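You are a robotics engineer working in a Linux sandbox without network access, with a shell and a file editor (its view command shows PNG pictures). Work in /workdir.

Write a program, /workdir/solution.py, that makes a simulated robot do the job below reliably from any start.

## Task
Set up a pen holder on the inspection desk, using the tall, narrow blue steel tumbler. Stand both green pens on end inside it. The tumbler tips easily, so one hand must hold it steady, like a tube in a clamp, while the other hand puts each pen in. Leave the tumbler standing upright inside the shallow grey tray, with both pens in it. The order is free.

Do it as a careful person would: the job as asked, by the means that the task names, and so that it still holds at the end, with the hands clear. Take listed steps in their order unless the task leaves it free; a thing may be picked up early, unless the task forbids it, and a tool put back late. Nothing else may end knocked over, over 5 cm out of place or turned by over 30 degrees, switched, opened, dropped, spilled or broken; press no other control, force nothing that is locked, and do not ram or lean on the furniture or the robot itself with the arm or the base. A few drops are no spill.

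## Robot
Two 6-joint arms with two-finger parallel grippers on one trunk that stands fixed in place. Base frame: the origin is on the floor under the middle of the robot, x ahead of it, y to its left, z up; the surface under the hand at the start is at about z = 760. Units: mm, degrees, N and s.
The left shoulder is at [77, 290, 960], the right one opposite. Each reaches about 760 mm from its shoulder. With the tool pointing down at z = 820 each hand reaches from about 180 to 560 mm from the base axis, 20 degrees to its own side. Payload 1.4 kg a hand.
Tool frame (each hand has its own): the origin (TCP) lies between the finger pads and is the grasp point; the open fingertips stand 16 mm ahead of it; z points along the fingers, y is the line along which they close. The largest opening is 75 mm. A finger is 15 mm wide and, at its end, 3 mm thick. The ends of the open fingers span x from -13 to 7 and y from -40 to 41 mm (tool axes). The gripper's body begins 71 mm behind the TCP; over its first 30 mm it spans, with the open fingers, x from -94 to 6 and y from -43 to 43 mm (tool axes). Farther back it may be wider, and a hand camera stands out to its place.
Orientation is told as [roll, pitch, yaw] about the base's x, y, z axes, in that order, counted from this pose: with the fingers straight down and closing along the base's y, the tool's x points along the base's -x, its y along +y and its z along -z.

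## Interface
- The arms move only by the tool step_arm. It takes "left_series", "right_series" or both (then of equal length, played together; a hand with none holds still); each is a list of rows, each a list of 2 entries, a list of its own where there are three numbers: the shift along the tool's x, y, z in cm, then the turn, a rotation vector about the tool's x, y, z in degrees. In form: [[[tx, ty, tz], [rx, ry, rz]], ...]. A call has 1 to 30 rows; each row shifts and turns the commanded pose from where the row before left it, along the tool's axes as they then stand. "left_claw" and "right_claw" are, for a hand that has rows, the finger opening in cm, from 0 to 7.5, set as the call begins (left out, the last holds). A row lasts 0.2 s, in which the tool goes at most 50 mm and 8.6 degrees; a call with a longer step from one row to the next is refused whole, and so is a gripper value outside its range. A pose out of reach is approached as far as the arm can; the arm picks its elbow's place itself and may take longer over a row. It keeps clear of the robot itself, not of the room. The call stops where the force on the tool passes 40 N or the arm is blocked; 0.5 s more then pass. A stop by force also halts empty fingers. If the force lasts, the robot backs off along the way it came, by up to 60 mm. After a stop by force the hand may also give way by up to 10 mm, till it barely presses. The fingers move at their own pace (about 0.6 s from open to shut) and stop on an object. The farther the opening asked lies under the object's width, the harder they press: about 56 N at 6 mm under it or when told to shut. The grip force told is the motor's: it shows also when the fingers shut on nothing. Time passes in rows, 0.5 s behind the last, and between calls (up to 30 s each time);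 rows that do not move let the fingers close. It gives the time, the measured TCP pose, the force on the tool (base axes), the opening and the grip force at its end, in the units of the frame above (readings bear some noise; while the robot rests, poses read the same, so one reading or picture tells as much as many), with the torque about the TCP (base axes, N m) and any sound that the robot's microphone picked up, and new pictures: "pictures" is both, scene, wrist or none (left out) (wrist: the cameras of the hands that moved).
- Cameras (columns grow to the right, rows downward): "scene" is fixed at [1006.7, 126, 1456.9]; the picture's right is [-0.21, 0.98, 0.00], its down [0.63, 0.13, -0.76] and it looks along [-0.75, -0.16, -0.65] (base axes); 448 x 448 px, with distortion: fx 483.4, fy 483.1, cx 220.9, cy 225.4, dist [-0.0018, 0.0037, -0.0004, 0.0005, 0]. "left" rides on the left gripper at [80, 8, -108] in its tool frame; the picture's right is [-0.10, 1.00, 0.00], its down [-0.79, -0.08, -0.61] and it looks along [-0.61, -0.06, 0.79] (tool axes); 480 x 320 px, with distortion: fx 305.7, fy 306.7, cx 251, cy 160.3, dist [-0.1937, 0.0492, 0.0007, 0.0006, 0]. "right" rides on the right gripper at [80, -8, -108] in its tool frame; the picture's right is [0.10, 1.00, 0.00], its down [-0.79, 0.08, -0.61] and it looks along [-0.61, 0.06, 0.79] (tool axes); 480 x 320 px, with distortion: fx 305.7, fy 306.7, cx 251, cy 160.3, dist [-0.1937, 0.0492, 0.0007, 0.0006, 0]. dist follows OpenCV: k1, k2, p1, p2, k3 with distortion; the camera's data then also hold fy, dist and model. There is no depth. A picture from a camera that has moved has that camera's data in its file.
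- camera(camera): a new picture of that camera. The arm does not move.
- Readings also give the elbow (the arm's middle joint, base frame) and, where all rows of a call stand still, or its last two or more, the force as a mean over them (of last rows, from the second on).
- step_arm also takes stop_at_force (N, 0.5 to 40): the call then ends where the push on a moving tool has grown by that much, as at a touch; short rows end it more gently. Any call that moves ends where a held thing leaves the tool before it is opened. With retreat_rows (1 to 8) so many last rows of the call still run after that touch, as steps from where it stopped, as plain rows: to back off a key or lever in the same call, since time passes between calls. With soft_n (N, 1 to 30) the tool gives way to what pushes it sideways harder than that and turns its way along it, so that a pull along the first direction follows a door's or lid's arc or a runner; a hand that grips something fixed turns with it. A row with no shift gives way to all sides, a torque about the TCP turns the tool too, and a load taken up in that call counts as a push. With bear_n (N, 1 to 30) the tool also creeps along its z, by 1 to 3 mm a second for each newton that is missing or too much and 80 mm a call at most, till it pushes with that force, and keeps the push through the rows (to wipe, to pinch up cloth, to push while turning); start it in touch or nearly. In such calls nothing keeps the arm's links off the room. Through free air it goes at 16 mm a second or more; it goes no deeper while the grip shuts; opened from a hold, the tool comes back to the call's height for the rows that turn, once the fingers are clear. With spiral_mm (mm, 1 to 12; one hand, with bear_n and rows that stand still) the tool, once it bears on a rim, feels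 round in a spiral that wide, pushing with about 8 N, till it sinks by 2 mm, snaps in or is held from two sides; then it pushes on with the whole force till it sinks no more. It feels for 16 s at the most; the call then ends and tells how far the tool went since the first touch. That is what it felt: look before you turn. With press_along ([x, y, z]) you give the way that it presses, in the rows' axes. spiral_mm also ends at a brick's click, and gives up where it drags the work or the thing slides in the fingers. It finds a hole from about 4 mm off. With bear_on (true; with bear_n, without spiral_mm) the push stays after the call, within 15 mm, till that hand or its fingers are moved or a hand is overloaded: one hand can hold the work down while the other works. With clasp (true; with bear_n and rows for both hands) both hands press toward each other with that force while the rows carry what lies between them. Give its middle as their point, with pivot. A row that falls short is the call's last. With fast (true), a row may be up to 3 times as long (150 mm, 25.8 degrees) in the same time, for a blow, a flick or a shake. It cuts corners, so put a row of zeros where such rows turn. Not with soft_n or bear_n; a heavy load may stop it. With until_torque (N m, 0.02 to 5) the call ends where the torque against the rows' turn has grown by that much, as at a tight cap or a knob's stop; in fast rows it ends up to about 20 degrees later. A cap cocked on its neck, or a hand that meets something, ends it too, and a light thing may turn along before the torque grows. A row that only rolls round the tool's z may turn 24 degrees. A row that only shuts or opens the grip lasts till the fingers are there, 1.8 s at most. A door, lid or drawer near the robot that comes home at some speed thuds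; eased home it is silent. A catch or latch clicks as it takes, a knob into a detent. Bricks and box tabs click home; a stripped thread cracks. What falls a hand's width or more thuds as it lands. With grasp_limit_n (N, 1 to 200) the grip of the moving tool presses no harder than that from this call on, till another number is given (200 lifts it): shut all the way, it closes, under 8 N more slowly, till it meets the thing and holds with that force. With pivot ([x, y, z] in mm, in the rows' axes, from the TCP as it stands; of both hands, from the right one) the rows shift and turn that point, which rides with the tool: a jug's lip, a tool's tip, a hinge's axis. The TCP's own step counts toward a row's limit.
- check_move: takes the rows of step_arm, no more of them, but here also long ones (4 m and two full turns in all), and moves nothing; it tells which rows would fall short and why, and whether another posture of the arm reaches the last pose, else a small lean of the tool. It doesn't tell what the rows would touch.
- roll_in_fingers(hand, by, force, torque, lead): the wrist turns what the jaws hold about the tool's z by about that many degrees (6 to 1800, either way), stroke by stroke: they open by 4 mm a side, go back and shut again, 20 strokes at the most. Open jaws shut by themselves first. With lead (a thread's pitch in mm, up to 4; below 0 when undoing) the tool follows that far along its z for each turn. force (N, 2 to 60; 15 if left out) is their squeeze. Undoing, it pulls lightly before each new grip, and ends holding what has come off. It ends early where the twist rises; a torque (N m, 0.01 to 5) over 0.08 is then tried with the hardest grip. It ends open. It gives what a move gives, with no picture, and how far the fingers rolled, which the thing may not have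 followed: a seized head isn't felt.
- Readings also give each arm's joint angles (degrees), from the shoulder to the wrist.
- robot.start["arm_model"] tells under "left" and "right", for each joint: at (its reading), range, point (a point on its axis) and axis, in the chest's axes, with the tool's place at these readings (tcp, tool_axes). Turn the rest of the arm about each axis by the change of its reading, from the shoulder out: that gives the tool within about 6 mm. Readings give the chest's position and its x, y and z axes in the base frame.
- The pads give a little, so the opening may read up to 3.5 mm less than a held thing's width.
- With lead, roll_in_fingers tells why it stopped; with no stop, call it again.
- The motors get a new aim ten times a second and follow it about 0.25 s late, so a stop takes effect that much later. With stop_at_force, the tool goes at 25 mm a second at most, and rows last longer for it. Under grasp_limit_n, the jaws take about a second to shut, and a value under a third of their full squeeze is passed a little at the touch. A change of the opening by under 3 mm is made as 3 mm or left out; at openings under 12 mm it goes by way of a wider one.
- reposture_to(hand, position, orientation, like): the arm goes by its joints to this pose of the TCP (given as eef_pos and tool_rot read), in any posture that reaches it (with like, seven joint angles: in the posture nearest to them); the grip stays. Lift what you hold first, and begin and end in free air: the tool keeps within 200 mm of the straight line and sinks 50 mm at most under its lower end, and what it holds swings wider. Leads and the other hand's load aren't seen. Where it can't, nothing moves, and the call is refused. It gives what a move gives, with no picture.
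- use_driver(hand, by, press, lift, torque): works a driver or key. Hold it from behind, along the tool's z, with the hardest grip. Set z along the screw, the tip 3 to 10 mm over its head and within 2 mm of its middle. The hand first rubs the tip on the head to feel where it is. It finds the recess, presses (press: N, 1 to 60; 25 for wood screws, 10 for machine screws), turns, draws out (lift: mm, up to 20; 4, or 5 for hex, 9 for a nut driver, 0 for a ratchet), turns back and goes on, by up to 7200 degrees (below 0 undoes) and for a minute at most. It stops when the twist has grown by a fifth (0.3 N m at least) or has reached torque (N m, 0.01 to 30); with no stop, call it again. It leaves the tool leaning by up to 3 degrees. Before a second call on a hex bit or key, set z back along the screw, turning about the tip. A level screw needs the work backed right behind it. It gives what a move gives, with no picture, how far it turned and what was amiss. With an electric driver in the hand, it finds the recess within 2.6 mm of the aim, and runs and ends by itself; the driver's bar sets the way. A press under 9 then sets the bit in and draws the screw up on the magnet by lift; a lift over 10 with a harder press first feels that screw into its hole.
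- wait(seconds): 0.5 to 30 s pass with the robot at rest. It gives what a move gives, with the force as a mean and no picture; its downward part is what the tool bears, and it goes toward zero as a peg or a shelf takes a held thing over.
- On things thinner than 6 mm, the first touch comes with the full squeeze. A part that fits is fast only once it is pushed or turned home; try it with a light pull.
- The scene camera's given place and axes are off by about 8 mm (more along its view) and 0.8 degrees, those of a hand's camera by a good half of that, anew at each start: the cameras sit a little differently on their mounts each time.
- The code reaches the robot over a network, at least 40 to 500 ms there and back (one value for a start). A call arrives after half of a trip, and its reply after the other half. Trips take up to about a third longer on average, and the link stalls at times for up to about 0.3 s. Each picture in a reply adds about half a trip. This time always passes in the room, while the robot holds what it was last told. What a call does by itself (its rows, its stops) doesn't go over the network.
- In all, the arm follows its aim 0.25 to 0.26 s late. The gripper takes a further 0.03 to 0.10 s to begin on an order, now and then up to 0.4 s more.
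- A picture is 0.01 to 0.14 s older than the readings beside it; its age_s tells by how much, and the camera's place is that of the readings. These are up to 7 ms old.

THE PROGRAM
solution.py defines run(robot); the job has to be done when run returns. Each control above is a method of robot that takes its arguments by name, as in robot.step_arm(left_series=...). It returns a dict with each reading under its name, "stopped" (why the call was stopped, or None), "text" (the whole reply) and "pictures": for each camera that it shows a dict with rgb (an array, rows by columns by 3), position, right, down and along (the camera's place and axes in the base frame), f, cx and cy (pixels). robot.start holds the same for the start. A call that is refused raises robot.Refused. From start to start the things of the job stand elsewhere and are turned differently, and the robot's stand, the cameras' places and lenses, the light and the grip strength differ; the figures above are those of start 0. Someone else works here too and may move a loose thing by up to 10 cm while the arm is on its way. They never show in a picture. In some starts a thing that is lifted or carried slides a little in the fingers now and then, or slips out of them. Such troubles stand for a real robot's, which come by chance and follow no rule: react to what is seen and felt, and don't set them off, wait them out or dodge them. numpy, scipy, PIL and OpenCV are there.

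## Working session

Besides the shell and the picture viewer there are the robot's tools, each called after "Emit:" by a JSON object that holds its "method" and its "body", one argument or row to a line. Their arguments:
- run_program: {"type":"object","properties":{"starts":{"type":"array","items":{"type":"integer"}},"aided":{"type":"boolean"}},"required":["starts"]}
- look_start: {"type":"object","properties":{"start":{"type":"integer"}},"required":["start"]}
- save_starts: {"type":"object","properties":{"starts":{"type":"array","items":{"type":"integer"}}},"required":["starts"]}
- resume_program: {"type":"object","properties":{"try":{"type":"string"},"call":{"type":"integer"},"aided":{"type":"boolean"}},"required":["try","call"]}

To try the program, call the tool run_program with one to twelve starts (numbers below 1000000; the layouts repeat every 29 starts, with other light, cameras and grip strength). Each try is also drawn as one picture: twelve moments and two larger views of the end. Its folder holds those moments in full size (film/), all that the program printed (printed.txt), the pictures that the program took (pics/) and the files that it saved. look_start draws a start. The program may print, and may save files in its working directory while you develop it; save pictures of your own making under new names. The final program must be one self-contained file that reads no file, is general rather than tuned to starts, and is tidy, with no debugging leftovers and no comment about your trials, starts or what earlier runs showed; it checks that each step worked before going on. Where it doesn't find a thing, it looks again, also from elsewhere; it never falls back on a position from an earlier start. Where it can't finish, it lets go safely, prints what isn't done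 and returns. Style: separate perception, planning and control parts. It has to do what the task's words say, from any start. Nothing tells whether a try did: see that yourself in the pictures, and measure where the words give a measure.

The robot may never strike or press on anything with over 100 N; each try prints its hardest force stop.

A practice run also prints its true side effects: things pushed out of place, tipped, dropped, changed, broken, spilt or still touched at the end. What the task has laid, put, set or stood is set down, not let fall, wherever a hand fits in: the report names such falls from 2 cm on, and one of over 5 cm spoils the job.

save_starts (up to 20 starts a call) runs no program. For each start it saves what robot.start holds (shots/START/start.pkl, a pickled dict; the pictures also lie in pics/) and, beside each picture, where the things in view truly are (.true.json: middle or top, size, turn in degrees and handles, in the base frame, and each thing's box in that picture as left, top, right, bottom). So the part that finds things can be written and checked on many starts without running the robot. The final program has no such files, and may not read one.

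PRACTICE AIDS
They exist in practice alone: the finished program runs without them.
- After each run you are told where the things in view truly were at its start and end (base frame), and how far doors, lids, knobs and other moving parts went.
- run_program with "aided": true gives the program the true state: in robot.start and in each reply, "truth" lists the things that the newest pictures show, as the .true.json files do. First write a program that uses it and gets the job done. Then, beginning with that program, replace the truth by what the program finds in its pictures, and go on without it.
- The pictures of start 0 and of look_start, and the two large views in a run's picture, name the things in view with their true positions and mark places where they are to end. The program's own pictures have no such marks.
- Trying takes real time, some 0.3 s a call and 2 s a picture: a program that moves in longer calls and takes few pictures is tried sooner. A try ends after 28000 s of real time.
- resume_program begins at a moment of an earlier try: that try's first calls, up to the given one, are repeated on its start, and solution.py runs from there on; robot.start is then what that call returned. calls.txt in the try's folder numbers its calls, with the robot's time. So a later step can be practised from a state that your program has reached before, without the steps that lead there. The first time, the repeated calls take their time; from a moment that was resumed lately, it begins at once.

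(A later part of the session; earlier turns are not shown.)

```bash
cd /workdir && ls && wc -l src/*.py && cat build.py && cat src/a_geometry.py
```

```text
build.py
dev
mont.py
pics
runs
shots
solution.py
src
start0
summ.py
summ2.py
  169 src/a_geometry.py
  560 src/b_perception.py
  331 src/c_planning.py
  228 src/d_control.py
  342 src/e_task.py
 1630 total
import sys,glob
mode=sys.argv[1]
parts=sorted(glob.glob('/workdir/src/[a-e]_*.py'))
s=''.join(open(f).read() for f in parts)
if mode=='final':
    s=''.join(l for l in s.splitlines(True) if not l.rstrip().endswith('#dbg')).rstrip()+'\n'
else:
    for f in sys.argv[2:]: s+=open('/workdir/dev/'+f).read()
    s+=open('/workdir/dev/harness.py').read()
compile(s,'solution.py','exec');open('/workdir/solution.py','w').write(s);print(len(s.splitlines()),'lines')
"""Stand both green pens in the blue tumbler and leave the tumbler upright in the grey tray.

Units are mm, degrees and N. A pose is a 4 x 4 matrix, in the base frame unless said otherwise.
"""
from collections import namedtuple

import cv2
import numpy as np
from numpy.linalg import inv, norm
from scipy.spatial.transform import Rotation

HANDS = ("left", "right")
PENS = ("pen 1", "pen 2")
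DESK = 760.0
X, Y, Z = range(3)


# ======================================================================================
# Geometry
# ======================================================================================

def shift(x=0.0, y=0.0, z=0.0):
    offset = np.stack(np.broadcast_arrays(x, y, z), -1)
    pose = np.tile(np.eye(4), offset.shape[:-1] + (1, 1))
    pose[..., :3, 3] = offset
    return pose


def turn(axis, degrees):
    angle = np.radians(degrees)
    pose = np.tile(np.eye(4), np.shape(angle) + (1, 1))
    i, j = (axis + 1) % 3, (axis + 2) % 3
    pose[..., i, i] = pose[..., j, j] = np.cos(angle)
    pose[..., j, i] = np.sin(angle)
    pose[..., i, j] = -np.sin(angle)
    return pose


def position(pose):
    return pose[..., :3, 3]


def heading(pose, axis=X):
    return np.degrees(np.arctan2(pose[..., Y, axis], pose[..., X, axis]))


def lean(pose):
    """Angle between the pose's z axis and the vertical."""
    return np.degrees(np.arccos(np.clip(pose[..., Z, Z], -1, 1)))


def nudge(pose, change):
    """Shift a pose by change[:3] and turn it about its own origin by the rotation vector change[3:]."""
    change = np.asarray(change, float)
    moved = pose.copy()
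    moved[:3, :3] = cv2.Rodrigues(np.radians(change[3:]))[0] @ pose[:3, :3]
    moved[:3, 3] += change[:3]
    return moved


def difference(pose, origin):
    """The change that nudges origin to pose."""
    rotation = pose[..., :3, :3] @ np.swapaxes(origin[..., :3, :3], -1, -2)
    return np.concatenate([position(pose) - position(origin),
                           np.degrees(Rotation.from_matrix(rotation).as_rotvec())], -1)


def transform(pose, points):
    return np.asarray(points, float) @ np.swapaxes(pose[..., :3, :3], -1, -2) + pose[..., None, :3, 3]


def unit(vectors):
    return vectors / (norm(vectors, axis=-1, keepdims=True) + 1e-12)


def grid(*ranges):
    """All combinations of the given values, one flat array for each range."""
    return [axis.ravel() for axis in np.meshgrid(*ranges, indexing="ij")]


FINGERS_AHEAD = turn(Y, 90)


def facing(azimuth, dip):
    """Tool orientation with the fingers towards azimuth, dip below the horizon, and the camera underneath."""
    return turn(Z, azimuth) @ turn(Y, dip) @ FINGERS_AHEAD


class Arm:
    """Kinematics of one arm; all methods take single values or stacks of them."""

    LIMITS = np.array([[-148, 173], [-88, 118], [2, 175], [-88, 88], [2, 178], [-118, 118]], float)
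    OFFSET, UPPER, FORE, FORE_RISE, WRIST = 20.0, 264.0, 245.0, 60.0, 74.0
    TCP = shift(44, 0, 166.3)

    def __init__(self, hand, chest):
        self.side = 1 if hand == "right" else -1
        self.base = np.asarray(chest, float) + [60, -300 * self.side, 0]

    def links(self, joints):
        """Poses of the shoulder, the elbow, the forearm's end, the wrist and the tool."""
        q = np.moveaxis(np.asarray(joints, float), -1, 0)
        shoulder = shift(*self.base) @ turn(Z, self.side * q[0]) @ shift(self.OFFSET) @ turn(Y, q[1])
        elbow = shoulder @ shift(z=self.UPPER) @ turn(Y, q[2] - 90)
        forearm = elbow @ shift(self.FORE, 0, self.FORE_RISE) @ turn(Y, q[3])
        wrist = forearm @ shift(self.WRIST)
        tool = wrist @ turn(Z, self.side * (90 - q[4])) @ turn(X, self.side * q[5]) @ FINGERS_AHEAD @ self.TCP
        return shoulder, elbow, forearm, wrist, tool

    def tool(self, joints):
        return self.links(joints)[-1]

    def joints(self, tool):
        """Joint angles that reach the tool pose; NaN where it is too far away."""
        wrist = tool @ inv(FINGERS_AHEAD @ self.TCP)
        x, y, z = np.moveaxis(position(wrist) - self.base, -1, 0)
        swing = np.degrees(np.arctan2(y, x))
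        local = turn(Z, -swing) @ wrist
        pitch = np.arctan2(-local[..., Z, X], local[..., X, X])
        yaw = np.degrees(np.arcsin(np.clip(local[..., Y, X], -1, 1)))
        roll = np.degrees(np.arctan2(-local[..., Y, Z], local[..., Y, Y]))
        out = np.hypot(x, y) - self.OFFSET - self.WRIST * np.cos(pitch)
        up = z + self.WRIST * np.sin(pitch)
        a, b = self.UPPER, np.hypot(self.FORE, self.FORE_RISE)
        cosine = (out ** 2 + up ** 2 - a * a - b * b) / (2 * a * b)
        bend = np.arccos(np.where(abs(cosine) < 1, cosine, np.nan))
        lift = np.degrees(np.arctan2(out, up) - np.arctan2(b * np.sin(bend), a + b * np.cos(bend)))
        elbow = np.degrees(bend + np.arctan2(self.FORE_RISE, self.FORE))
        return np.stack([self.side * swing, lift, elbow, np.degrees(pitch) - lift - elbow + 90,
                         90 - self.side * yaw, self.side * roll], -1)

    def slack(self, joints):
        """Degrees left to the nearest joint limit or to the stretched elbow; negative where out of reach."""
        room = np.minimum(joints - self.LIMITS[:, 0], self.LIMITS[:, 1] - joints).min(-1)
        return np.nan_to_num(np.minimum(room, (joints[..., 2] - 26) / 2), nan=-99)

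    def jacobian(self, joints):
        return difference(self.tool(joints + 0.01 * np.eye(6)), self.tool(joints)).T / 0.01

    def spheres(self, joints, opening):
        """Centres and radii of spheres that cover the arm and its hand."""
        _, elbow, forearm, wrist, tool = self.links(joints)
        hand = hand_spheres(opening)
        parts = [(tool, hand),
                 (wrist, np.array([[0, 0, 0, 42], [0, 0, 55, 42]])),
                 (forearm, np.array([[0, 0, 0, 52]])),
                 (elbow, np.array([[0, 0, 0, 55], [55, 0, 55, 50], [120, 0, 60, 40], [185, 0, 60, 40],
                                   [-20, 0, -70, 40]]))]
        return (np.concatenate([transform(pose, balls[:, :3]) for pose, balls in parts], -2),
                np.concatenate([balls[:, 3] for _, balls in parts]))


# Sections through a wedge-shaped finger: tool z, thickness, tool x of the sloping edge.
FINGER = np.array([[16, 2.8, -3], [5, 4.7, -15.8], [-5, 6.3, -24.5], [-15, 9, -32.5], [-30, 15.5, -44.9],
                   [-42, 20.4, -60], [-53, 24, -79], [-62, 25, -94]])
FINGER_EDGE = 6.5
HAND_CAMERA = np.array([80, 0, -108.0])
FINGERTIP_SPHERES = 16


def hand_spheres(opening):
    """Rows of x, y, z and radius in the tool frame; the first FINGERTIP_SPHERES mark the fingers' ends."""
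    fingers = [[x, side * (opening / 2 + thickness), z, 0]
               for z, thickness, slope in FINGER for x in (FINGER_EDGE, slope) for side in (-1, 1)]
    body = [[x, y, -84, 15] for x in (-79, -44, -9) for y in (-48, -16, 16, 48)]
    rest = [[*HAND_CAMERA, 22], [45, 0, -115, 14], [10, 0, -122, 14], [-44, 0, -125, 40]]
    return np.array(fingers + body + rest, float)
```

```bash
cd /workdir && cat src/b_perception.py
```

```text
# ======================================================================================
# Perception
# ======================================================================================

def sample(image, pixels):
    pixels = np.asarray(pixels, np.float32)
    flat = pixels.reshape(len(pixels), -1, 2)
    values = cv2.remap(image, flat[..., 0], flat[..., 1], cv2.INTER_LINEAR, borderMode=cv2.BORDER_REPLICATE)
    return values.reshape(pixels.shape[:-1] + image.shape[2:])


def estimate(misfit, mean, cov, start=None, scale=1.0, worth=1.0, rounds=4):
    """Robust least squares on misfit (in pixels) under a Gaussian prior; gives the new mean and covariance."""
    x = mean.copy() if start is None else start.copy()
    identity = np.eye(len(x))
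    for _ in range(rounds):
        errors = misfit(x)
        slope = np.stack([misfit(x + 0.01 * step) - errors for step in identity], -1) / 0.01
        weighted = slope.T * worth / (scale ** 2 + errors ** 2)
        gain = cov @ inv(identity + weighted @ slope @ cov)
        x = mean + gain @ weighted @ (slope @ (x - mean) - errors)
    return x, (gain + gain.T) / 2


class Picture:
    """One camera picture with its lens, its colour features and a map of what the robot hides in it."""

    def __init__(self, data):
        self.focal = np.array([data["f"], data.get("fy", data["f"])])
        self.centre = np.array([data["cx"], data["cy"]])
        self.distortion = np.array(data.get("dist", np.zeros(4)))[:4]
        self.pose = shift(*data["position"])
        axes = np.array([data["right"], data["down"], data["along"]]).T
        self.pose[:3, :3] = Rotation.from_matrix(axes).as_matrix()
        smooth = cv2.GaussianBlur(data["rgb"].astype(np.float32), (0, 0), 0.7)
        red, green, blue = np.moveaxis(smooth, -1, 0)
        self.colour = np.sqrt(smooth + 8)
        self.blue = (blue - red) / (blue + red + 20)
        self.green = (green - np.maximum(red, blue)) / (green + 20)
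        self.bright = np.log(smooth.mean(-1) + 15)
        self.free_depth = np.full(red.shape, 1e4, np.float32)

    def pixels(self, points):
        """Where points in the camera frame appear."""
        flat = np.clip(points[..., :2] / np.maximum(points[..., 2:], 1), -1.5, 1.5)
        x, y = flat[..., 0], flat[..., 1]
        k1, k2, p1, p2 = self.distortion
        r2 = x * x + y * y
        radial = 1 + k1 * r2 + k2 * r2 * r2
        return np.stack([x * radial + 2 * p1 * x * y + p2 * (r2 + 2 * x * x),
                         y * radial + 2 * p2 * x * y + p1 * (r2 + 2 * y * y)], -1) * self.focal + self.centre

    def scale(self, pose):
        """Pixels to the mm at a pose in the camera frame."""
        return self.focal[0] / norm(position(pose))

    def shows(self, points):
        """Whether points in the camera frame lie inside the picture and in front of all that hides things."""
        pixels = self.pixels(points)
        rows, columns = self.free_depth.shape
        inside = (pixels > 3).all(-1) & (pixels < [columns - 4, rows - 4]).all(-1) & (points[..., Z] > 20)
        u, v = np.moveaxis(np.clip(pixels, 0, [columns - 1, rows - 1]).round().astype(int), -1, 0)
        return inside & (points[..., Z] < self.free_depth[v, u])

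    def values(self, feature, pose, points):
        """A feature at those points of a frame that the picture shows."""
        points = transform(pose, points)
        return sample(feature, self.pixels(points)[:, None])[self.shows(points), 0]

    def hide(self, points, depth):
        """Mark the convex hull of points in the camera frame as blocked from this depth on."""
        mask = np.zeros(self.free_depth.shape, np.uint8)
        cv2.fillConvexPoly(mask, cv2.convexHull(self.pixels(points).round().astype(np.int32)), 1)
        mask = cv2.dilate(mask, np.ones((7, 7), np.uint8)) > 0
        self.free_depth[mask] = np.minimum(self.free_depth[mask], depth)

    def hide_spheres(self, centres, radii):
        for k in np.argsort(-centres[:, Z]):
            if centres[k, Z] > 40:
                pixel = tuple(self.pixels(centres[k]).round().astype(int).tolist())
                size = int(max(radii[k], 8) * self.focal[0] / centres[k, Z])
                cv2.circle(self.free_depth, pixel, size, float(centres[k, Z]), -1)

    def hide_own_hand(self, tool_in_camera, opening):
        for side in (-1, 1):
            sections = [[[x, side * (opening / 2 + y), z] for x in (FINGER_EDGE, slope) for y in (0, thickness)]
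                        for z, thickness, slope in FINGER]
            for near, far in zip(sections, sections[1:]):
                self.hide(transform(tool_in_camera, near + far), 0)
        body = [[FINGER_EDGE, y, z] for y in np.linspace(-62, 62, 5) for z in (-62, -100)]
        self.hide(transform(tool_in_camera, body), 0)


class PlanView:
    """A picture's feature as seen from straight above on a level plane over the desk."""

    def __init__(self, picture, camera, feature, height, cell):
        self.cell = cell
        self.x, self.y = np.arange(150, 780, cell), np.arange(-620, 620, cell)
        points = np.stack(np.broadcast_arrays(self.x[:, None], self.y, height), -1)
        points = transform(inv(camera), points)
        self.seen = picture.shows(points)
        self.values = sample(feature, picture.pixels(points))


def peaks(score, count, apart):
    """Indices of the highest separate maxima of a map."""
    score = score.copy()
    for _ in range(count):
        i, j = np.unravel_index(np.argmax(score), score.shape)
        yield i, j
        score[max(i - apart, 0):i + apart + 1, max(j - apart, 0):j + apart + 1] = -np.inf


class Match(namedtuple("Match", "pose points pixels normals share count")):
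    """A shape laid over a picture: its pose in the camera frame, the outline points that met an edge there,
    those edges, the share of the visible outline that they make up, and their number."""

    def misfit(self, picture, pose):
        return np.sum((picture.pixels(transform(pose, self.points)) - self.pixels) * self.normals, -1)


def find_edges(picture, feature, points, outward, reach):
    """Search along the outline's normals for the steepest drop of a feature."""
    pixels = picture.pixels(points)
    normals = unit(picture.pixels(points + outward) - pixels)
    steps = np.arange(-reach - 3, reach + 3.1, 0.5)
    lines = pixels[:, None] + normals[:, None] * steps[:, None]
    values = sample(feature, lines)
    drop = (values[:, :-12] + values[:, 3:-9] - values[:, 9:-3] - values[:, 12:]) / 2
    best = np.argmax(drop * (1 - 0.3 * abs(steps[6:-6]) / reach), 1)
    rows = np.arange(len(best))
    colours = sample(picture.colour, lines)
    window = best[:, None] + np.arange(1, 10)
    sharpness = norm(colours[:, 2:] - colours[:, :-2], axis=-1)[rows[:, None], window]
    weights = sharpness ** 4 * np.hanning(11)[1:-1] + 1e-9
    offsets = (weights * steps[window + 1]).sum(1) / weights.sum(1)
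    return pixels + normals * offsets[:, None], normals, drop[rows, best]


def fit_shape(picture, shape, guess, spread=(20, 4)):
    """Pull a shape's outline onto the picture's edges, from a guess of its pose in the camera frame."""
    middle = shift(z=shape.MIDDLE)
    size = picture.scale(guess @ middle)
    cov = np.diag(np.repeat(spread, 3) ** 2.0)
    change = np.zeros(6)

    def placed(x):
        return nudge(guess @ middle, x) @ inv(middle)

    for reach in np.geomspace(np.clip(shape.REACH * size, 4, 35), 3, 5):
        pose = placed(change)
        points, outward = shape.outline(position(inv(pose)))
        seen = picture.shows(transform(pose, points))
        if seen.sum() < 8:
            return None
        points, outward = points[seen], outward[seen] @ pose[:3, :3].T
        pixels, normals, drop = find_edges(picture, shape.feature(picture), transform(pose, points), outward, reach)
        sharp = drop > shape.CONTRAST
        match = Match(pose, points[sharp], pixels[sharp], normals[sharp], 0, 0)
        change, _ = estimate(lambda x: match.misfit(picture, placed(x)), np.zeros(6), cov, change,
                             scale=max(reach / 4, 0.8), rounds=3)
    good = abs(match.misfit(picture, placed(change))) < 1.3 + 0.3 * size
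    return Match(placed(change), match.points[good], match.pixels[good], match.normals[good],
                 good.sum() / seen.sum(), good.sum())


class Tumbler:
    """Frame: middle of the foot, z along the axis."""

    PROFILE = np.array([[0, 29.5], [2, 31.7], [7, 32.8], [80, 33.3], [150, 33.9], [163, 28.9], [180, 29]])
    HEIGHT, RADIUS, MOUTH, FLOOR = 180.0, 34.0, 24.0, 8.0
    AXIS = np.outer(np.linspace(10, 150, 15), [0, 0, 1])
    MIDDLE, REACH, CONTRAST = 110.0, 16.0, 0.06
    REST, SPREAD = 0.0, (60, 60, 0.5, 0.1, 0.1, 0.1)

    @staticmethod
    def feature(picture):
        return picture.blue

    @classmethod
    def outline(cls, eye):
        """Points of the silhouette as seen from eye, and their outward normals."""
        distance, bearing = np.hypot(eye[X], eye[Y]) + 1e-6, np.arctan2(eye[Y], eye[X])
        heights, radii = cls.PROFILE.T
        z = np.arange(3.5, cls.HEIGHT, 5)
        r = np.interp(z, heights, radii)
        taper = np.interp(z + 0.5, heights, radii) - np.interp(z - 0.5, heights, radii)
        cosine = (r + taper * (eye[Z] - z)) / distance
        z, r, taper, cosine = (np.tile(v[abs(cosine) < 1], 2) for v in (z, r, taper, cosine))
        angle = bearing + np.arccos(cosine) * np.repeat([-1, 1], len(z) // 2)
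        ring, around = grid(np.arange(len(heights)), bearing + np.linspace(0, 2 * np.pi, 40, endpoint=False))
        points = np.r_[np.c_[r * np.cos(angle), r * np.sin(angle), z],
                       np.c_[radii[ring] * np.cos(around), radii[ring] * np.sin(around), heights[ring]]]
        tangents = np.r_[np.c_[taper * np.cos(angle), taper * np.sin(angle), np.ones(len(z))],
                         np.c_[-np.sin(around), np.cos(around), 0 * around]]
        sight = unit(points - eye)
        along = np.geomspace(1, 200, 20)
        x, y, z = np.moveaxis(points[:, None] + sight[:, None] * np.r_[-along, along][:, None], -1, 0)
        inside = np.minimum(np.interp(z, heights, radii) - np.hypot(x, y), np.minimum(z, cls.HEIGHT - z))
        normals = unit(np.cross(sight, tangents))
        core = np.clip(points, [0, 0, 25], [0, 0, cls.HEIGHT - 25])
        normals *= np.sign(np.sum(normals * (points - core), -1, keepdims=True))
        grazing = inside.max(1) < 0.1
        return points[grazing], normals[grazing]

    @classmethod
    def guesses(cls, picture, camera):
        """Places on the desk where a standing tumbler would cover blue and have none beside it."""
        xs, ys = np.arange(200, 720, 8.0), np.arange(-450, 520, 8.0)
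        feet = np.stack(np.broadcast_arrays(xs[:, None], ys, DESK), -1)
        across = unit(np.cross(feet - position(camera), [0, 0, 1]))
        score = 0
        for height in np.linspace(10, cls.HEIGHT - 10, 7):
            points = feet[:, :, None] + across[:, :, None] * np.array([-47, -20, 0, 20, 47])[:, None] + [0, 0, height]
            points = transform(inv(camera), points)
            blue, seen = sample(picture.blue, picture.pixels(points)), picture.shows(points)
            step = blue[..., 1:4].min(-1) - (blue[..., 0] + blue[..., 4]) / 2
            score = score + np.where(seen[..., 2], np.clip(step, -0.1, 0.3), 0)
        return [shift(xs[i], ys[j], DESK) for i, j in peaks(score, 3, 4) if score[i, j] > 0.4]

    @classmethod
    def merit(cls, picture, match):
        """Positive where the match is believable; higher is better."""
        blue = picture.values(picture.blue, match.pose, cls.AXIS)
        return (match.share - 0.62) * match.count if len(blue) > 2 and np.median(blue) > 0.25 and match.count > 25 else -1

    @staticmethod
    def is_whole(match):
        return match.share > 0.72 and match.count > 40

    @classmethod
    def is_gone(cls, picture, pose):
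        blue = picture.values(picture.blue, pose, cls.AXIS)
        return len(blue) > 3 and np.percentile(blue, 70) < 0.2


class Pen:
    """Frame: middle of the green barrel, x from the button towards the writing tip."""

    BUTTON, BARREL, GRIP, TIP, BALANCE = -50.5, 40.5, (44.0, 72.0), 91.5, 20.0
    RADIUS = 5.0
    AXIS = np.outer(np.linspace(BUTTON + 5, TIP - 5, 8), [1, 0, 0])
    MIDDLE, REACH, CONTRAST = 0.0, 7.0, 0.04
    REST, SPREAD = RADIUS, (60, 60, 0.5, 0.1, 0.1, 30)

    @staticmethod
    def feature(picture):
        return picture.green

    @classmethod
    def outline(cls, eye):
        """Points round the green barrel as seen from eye, and their outward normals."""
        across = unit(np.cross([1, 0, 0], eye))
        along, side = grid(np.linspace(5 - cls.BARREL, cls.BARREL - 5, 14), [-1, 1])
        flanks = np.outer(along, [1, 0, 0]) + np.outer(side * 4.7, across)
        end, offset = grid([-1, 1], [-1.5, -0.5, 0.5, 1.5])
        ends = np.outer(end * cls.BARREL, [1, 0, 0]) + np.outer(offset, across) + 3 * unit(eye * [0, 1, 1])
        return np.r_[flanks, ends], np.r_[np.outer(side, across), np.outer(end, [1, 0, 0])]

    @classmethod
    def guesses(cls, picture, camera):
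        """Poses that lay the barrel on a thin green streak; from either end of it where it is short."""
        plan = PlanView(picture, camera, picture.green, DESK + cls.RADIUS, 1.5)
        ridge = cv2.morphologyEx(cv2.blur(plan.values, (3, 3)), cv2.MORPH_TOPHAT, np.ones((19, 19), np.uint8))
        mask = ((ridge > 0.075) & (plan.values > 0.05) & plan.seen).astype(np.uint8)
        count, labels = cv2.connectedComponents(cv2.dilate(mask, np.ones((7, 7), np.uint8)))
        found = []
        for label in range(1, count):
            i, j = np.nonzero((labels == label) & (mask > 0))
            if len(i) < 35:
                continue
            points = np.c_[plan.x[i], plan.y[j]]
            centre = points.mean(0)
            (width, length), axes = np.linalg.eigh(np.cov(points.T))
            low, high = np.percentile((points - centre) @ axes[:, 1], [0.5, 99.5])
            if not 25 < high - low < 2 * cls.BARREL + 30 or width > min(70, length / 3):
                continue
            streak = shift(*centre, DESK + cls.RADIUS) @ turn(Z, np.degrees(np.arctan2(axes[Y, 1], axes[X, 1])))
            whole = high - low > 2 * cls.BARREL - 8
            found += [streak @ shift(x) for x in ([(low + high) / 2] if whole else [low + cls.BARREL, high - cls.BARREL])]
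        return found

    @classmethod
    def merit(cls, picture, match):
        """Positive where the match is believable; higher is better."""
        green = cls.greenness(picture, match.pose, np.linspace(-36, 36, 16))
        if match.count < 12 or len(green) < 4 or np.percentile(green, 70) < 0.08:
            return -1
        beyond = cls.greenness(picture, match.pose, [-58, -54, -50, 50, 54, 58])
        return match.share - 0.7 - 0.06 * np.sum(beyond > 0.6 * np.median(green))

    @classmethod
    def greenness(cls, picture, pose, stations):
        """The strongest green across the pen at those stations along it that the picture shows."""
        across = unit(np.cross([1, 0, 0], position(inv(pose))))
        points = transform(pose, np.outer(stations, [1, 0, 0])[:, None] + np.outer([-3, -1, 1, 3], across))
        return sample(picture.green, picture.pixels(points)).max(1)[picture.shows(points).all(1)]

    @staticmethod
    def is_whole(match):
        return match.count > 20

    @classmethod
    def is_gone(cls, picture, pose):
        green = [cls.greenness(picture, pose @ shift(y=y), np.linspace(-36, 36, 16)) for y in (-8, 0, 8)]
        return len(green[1]) > 8 and all(np.mean(values > 0.06) < 0.3 for values in green if len(values))

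    @classmethod
    def pointing(cls, picture, pose):
        """Evidence that the dark grip lies on the barrel's +x side, negative for the other side."""
        across = unit(np.cross([1, 0, 0], position(inv(pose))))
        evidence = 0
        for way in (-1, 1):
            axis = np.outer(way * np.linspace(cls.GRIP[0] + 10, cls.GRIP[1], 10), [1, 0, 0])
            points = transform(pose, axis[:, None] + np.outer([-13, -3.5, -1.2, 1.2, 3.5, 13], across))
            values = sample(picture.bright, picture.pixels(points))
            dark = np.clip(values[:, ::5].min(1) - values[:, 1:5].min(1), 0, 0.3)
            evidence += way * np.where(picture.shows(points)[:, 1:5].all(1), dark - 0.1, 0).mean()
        return evidence * picture.scale(pose)


class Tray:
    """Frame: middle of the underside, x along the long side."""

    OUTER, INNER = np.array([100.0, 75.0]), np.array([82.5, 57.5])
    HEIGHT, FLOOR = 40.0, 8.0
    MIDDLE, REACH, CONTRAST = 40.0, 7.0, 0.05
    REST, SPREAD = 0.0, (60, 60, 0.5, 0.1, 0.1, 30)

    @staticmethod
    def feature(picture):
        return picture.bright

    @classmethod
    def rectangle(cls, half):
        along, side = grid(np.linspace(-0.9, 0.9, 16), [-1, 1])
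        points = np.r_[np.c_[along, side], np.c_[side, along]] * half
        outward = np.r_[np.c_[0 * side, side, 0 * side], np.c_[side, 0 * side, 0 * side]]
        return np.c_[points, np.full(len(points), cls.HEIGHT)], outward

    @classmethod
    def outline(cls, eye):
        """The rim's inner edge, where the bright rim gives way to the shaded inside."""
        points, outward = cls.rectangle(cls.INNER)
        return points, -outward

    @classmethod
    def guesses(cls, picture, camera):
        """Poses at which all four sides of the rim are brighter than the inside next to them."""
        plan = PlanView(picture, camera, picture.bright, DESK + cls.HEIGHT, 3.0)
        slopes = np.gradient(cv2.GaussianBlur(plan.values, (0, 0), 1.0))
        strength = np.hypot(*slopes) + 0.03
        slopes = [np.where(plan.seen, slope / strength, 0).astype(np.float32) for slope in slopes]
        points, outward = cls.rectangle(cls.INNER)
        yaws, pad, scores = np.arange(0, 180, 4.0), 36, []
        rows, columns = plan.seen.shape
        for yaw in yaws:
            rotation = turn(Z, yaw)[:2, :2]
            cells = (points[:, :2] @ rotation.T / plan.cell).round().astype(int) + pad
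            sides = []
            for normal in np.unique(outward, axis=0):
                (nx, ny), (tx, ty) = rotation @ normal[:2], rotation @ normal[1::-1]
                rise = np.pad(nx * slopes[0] + ny * slopes[1] - abs(tx * slopes[0] + ty * slopes[1]) / 2, pad)
                sides.append(np.mean([rise[i:i + rows, j:j + columns]
                                      for i, j in cells[(outward == normal).all(1)]], 0))
            scores.append(np.sum(sides, 0) - np.max(sides, 0) / 2)
        score, best = np.max(scores, 0), np.argmax(scores, 0)
        return [shift(plan.x[i], plan.y[j], DESK) @ turn(Z, yaws[best[i, j]])
                for i, j in peaks(score, 3, 4) if score[i, j] > 0.5]

    @classmethod
    def merit(cls, picture, match):
        """Positive where the match is believable; higher is better."""
        if match.count < 30:
            return -1
        rim = cls.rectangle((cls.INNER + cls.OUTER) / 2)[0]
        inside = np.r_[cls.rectangle(0.3 * cls.INNER)[0], cls.rectangle(0.7 * cls.INNER)[0]]
        colours = []
        for points in (transform(match.pose, rim), transform(match.pose, inside)):
            seen = picture.shows(points)
            if seen.sum() < 20:
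                return -1
            colours.append(2 * np.log(sample(picture.colour, picture.pixels(points[seen])[:, None])[:, 0]))
        paint = np.median(colours[0], 0)
        offsets = [colour - paint for colour in colours]
        even = np.mean((np.ptp(offsets[0], axis=1) < 0.08) & (abs(offsets[0].mean(1)) < 0.35))
        same = np.mean((np.ptp(offsets[1], axis=1) < 0.1) & (abs(offsets[1].mean(1) + 0.3) < 0.6))
        return (min(match.share, even, same) - 0.6) * match.count if np.ptp(paint) < 0.3 else -1

    @classmethod
    def is_whole(cls, match):
        sides = [np.sum(match.points[:, axis] == way * cls.INNER[axis]) for axis in (X, Y) for way in (-1, 1)]
        return match.share > 0.72 and sorted(sides)[1] > 6 and min(sides) > 2

    @staticmethod
    def is_gone(picture, pose):
        """Plain grey tells too little; the tray is only ever replaced by a sighting elsewhere."""
        return False


def best_matches(picture, shape, camera, guesses):
    """Believable matches from these guesses, best first and one for each place."""
    matches = [fit_shape(picture, shape, inv(camera) @ guess) for guess in guesses]
    rated = [(shape.merit(picture, match), match) for match in matches if match is not None]
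    kept = []
    for merit, match in sorted(rated, key=lambda pair: -pair[0]):
        if merit > 0 and not any(overlap(picture, match, other) for other in kept):
            kept.append(match)
    return kept


def overlap(picture, match, other):
    gaps = norm(match.pixels[:, None] - other.pixels, axis=-1).min(1)
    return np.mean(gaps < 2 + 5 * picture.scale(match.pose)) > 0.4


def finger_outline(opening):
    """Points on the fingers' edges in the tool frame, with normals and tangents."""
    z = np.arange(13, -42, -2.5)
    thickness, slope = (np.interp(-z, -FINGER[:, 0], FINGER[:, k]) for k in (1, 2))
    inner = opening / 2 - 0.1 + 1.9 * (15 - z) / 45
    points, normals, tangents = [], [], []
    for side in (-1, 1):
        outer_edge = np.c_[np.full(len(z), FINGER_EDGE), side * (opening / 2 + thickness), z]
        inner_edge = np.c_[slope, side * inner, z][z > -31]
        for edge, normal in ((outer_edge, side), (inner_edge, -side)):
            points += list(edge)
            normals += [[0, normal, 0]] * len(edge)
            tangents += list(np.gradient(edge, axis=0))
        points += [[FINGER_EDGE, side * (opening / 2 + 1.5), FINGER[0, 0]]] * 5
        normals += [[0.7, 0, 0.7]] * 5
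        tangents += [[0, 1, 0]] * 5
    return np.array(points), np.array(normals), np.array(tangents)


def calibrate_mount(picture, mount, opening):
    """Where a hand's camera really sits in the tool frame, from the fingers in its picture, and the share
    of their outline that was found."""
    points, outward, tangents = finger_outline(opening)

    def project(pose, offsets=0):
        return picture.pixels(transform(inv(pose), points + offsets))

    def edges(pose):
        pixels = project(pose)
        normals = unit(project(pose, 0.1 * tangents) - pixels)[:, ::-1] * [1, -1]
        return pixels, normals * np.sign(np.sum(normals * (project(pose, outward) - pixels), -1, keepdims=True))

    trials = np.stack(grid(*[np.arange(-18, 18.1, 1.2)] * 3), -1)
    trials = trials[norm(trials, axis=1) < 20]
    slopes = np.dstack(np.gradient(cv2.GaussianBlur(picture.colour.sum(-1), (0, 0), 1.2))[::-1])
    rise = np.sum(sample(slopes, project(mount, -trials[:, None])) * edges(mount)[1], -1)
    change = np.r_[trials[np.argmax(np.sqrt(np.clip(np.maximum(rise, -0.6 * rise), 0, 1)).sum(1))], 0, 0, 0]
    steps = np.arange(-6, 6.1, 0.5)
    between = (steps[3:] + steps[:-3]) / 2
    for reach in (3, 2, 1.5):
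        pixels, normals = edges(nudge(mount, change))
        colours = sample(picture.colour, pixels[:, None] + normals[:, None] * steps[:, None])
        jump = colours[:, 3:] - colours[:, :-3]
        weights = (norm(jump, axis=-1) * np.where(jump.sum(-1) > 0, 1, 0.6)) ** 4 * np.exp(-(between / reach) ** 4)
        offsets = weights @ between / (weights.sum(1) + 1e-9)
        sharp = weights.max(1) > 0.3 ** 4

        def misfit(x):
            return (np.sum((project(nudge(mount, x)) - pixels) * normals, -1) - offsets)[sharp]

        change, _ = estimate(misfit, np.zeros(6), np.diag([64, 64, 64, 0.03, 0.03, 0.03]), change, scale=0.8)
    return nudge(mount, change), np.sum(abs(misfit(change)) < 0.8) / len(points)


class Belief:
    """One Gaussian over the poses of the things, the scene camera's error and the arms' joint errors.
    A thing that a hand carries is placed in that hand's tool frame."""

    NAMES = HANDS + ("scene", "tumbler", "tray") + PENS

    def __init__(self, arms):
        self.arms = arms
        self.blocks = {name: slice(6 * k, 6 * k + 6) for k, name in enumerate(self.NAMES)}
        self.mean, self.cov = np.zeros(6 * len(self.NAMES)), np.zeros((6 * len(self.NAMES),) * 2)
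        self.read_joints, self.anchors, self.carriers = {}, {}, {}
        self.loosen("scene", (7, 7, 8, 0.7, 0.7, 0.7))
        for hand in HANDS:
            self.loosen_joints(hand, 5, 2.8)

    def loosen(self, name, spread):
        self.cov[self.blocks[name], self.blocks[name]] += np.diag(spread) ** 2

    def loosen_joints(self, hand, mm, degrees):
        """Allow for further joint errors that put the tool off by this much in an ordinary posture."""
        factor = inv(self.arms[hand].jacobian(np.array([0, 15, 95, 60, 90, 0.0]))) * np.repeat([mm, degrees], 3)
        self.cov[self.blocks[hand], self.blocks[hand]] += factor @ factor.T

    def error(self, name, state=None):
        return (self.mean if state is None else state)[self.blocks[name]]

    def joints(self, hand, state=None):
        return self.read_joints[hand] + self.error(hand, state)

    def tool(self, hand, state=None):
        return self.arms[hand].tool(self.joints(hand, state))

    def knows(self, name):
        return name in self.anchors

    def pose(self, name, state=None):
        if not self.knows(name):
            return None
        pose = nudge(self.anchors[name], self.error(name, state))
        return self.tool(self.carriers[name], state) @ pose if name in self.carriers else pose

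    def grip(self, name):
        """Pose of a carried thing in the tool frame."""
        return nudge(self.anchors[name], self.error(name))

    def put(self, name, pose, spread, carrier=None):
        """Start afresh on a thing, unrelated to all that was known."""
        self.forget(name)
        if carrier is not None:
            self.carriers[name], pose = carrier, inv(self.tool(carrier)) @ pose
        self.anchors[name] = pose
        block = self.blocks[name]
        self.mean[block] = self.cov[block] = self.cov[:, block] = 0
        self.loosen(name, spread)

    def forget(self, name):
        self.anchors.pop(name, None)
        self.carriers.pop(name, None)

    def fuse(self, name, picture, camera, match, gate):
        """Take in a match of a thing; camera gives the camera's pose for a state. Refuses a match that
        surprises by more than gate."""
        noise = 0.8 + 0.4 * picture.scale(match.pose)

        def misfit(state):
            return match.misfit(picture, inv(camera(state)) @ self.pose(name, state)) / noise

        worth = min(1, 14 / match.count)
        rough, _ = estimate(misfit, self.mean, self.cov, scale=30, worth=900 * worth, rounds=2)
        mean, cov = estimate(misfit, self.mean, self.cov, rough, worth=worth, rounds=2)
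        step = mean - self.mean
        surprise = step @ np.linalg.solve(self.cov + 1e-6 * np.eye(len(step)), step) + worth * np.sum(misfit(mean) ** 2)
        print(f"      fuse {name} share {match.share:.2f}/{match.count} surprise {surprise:.0f}", "REFUSED" * int(surprise > gate))  #dbg
        if surprise > gate:
            return False
        self.mean, self.cov = mean, cov
        return True

    def adopt(self, name, pose, spread, picture, camera, match):
        """Begin anew on a thing at this pose, provided that a match bears it out."""
        before = dict(self.anchors), self.mean.copy(), self.cov.copy()
        self.put(name, pose, spread)
        print("      adopt", name, position(pose))  #dbg
        if self.fuse(name, picture, camera, match, 30):
            return True
        self.anchors, self.mean, self.cov = before
        return False
```

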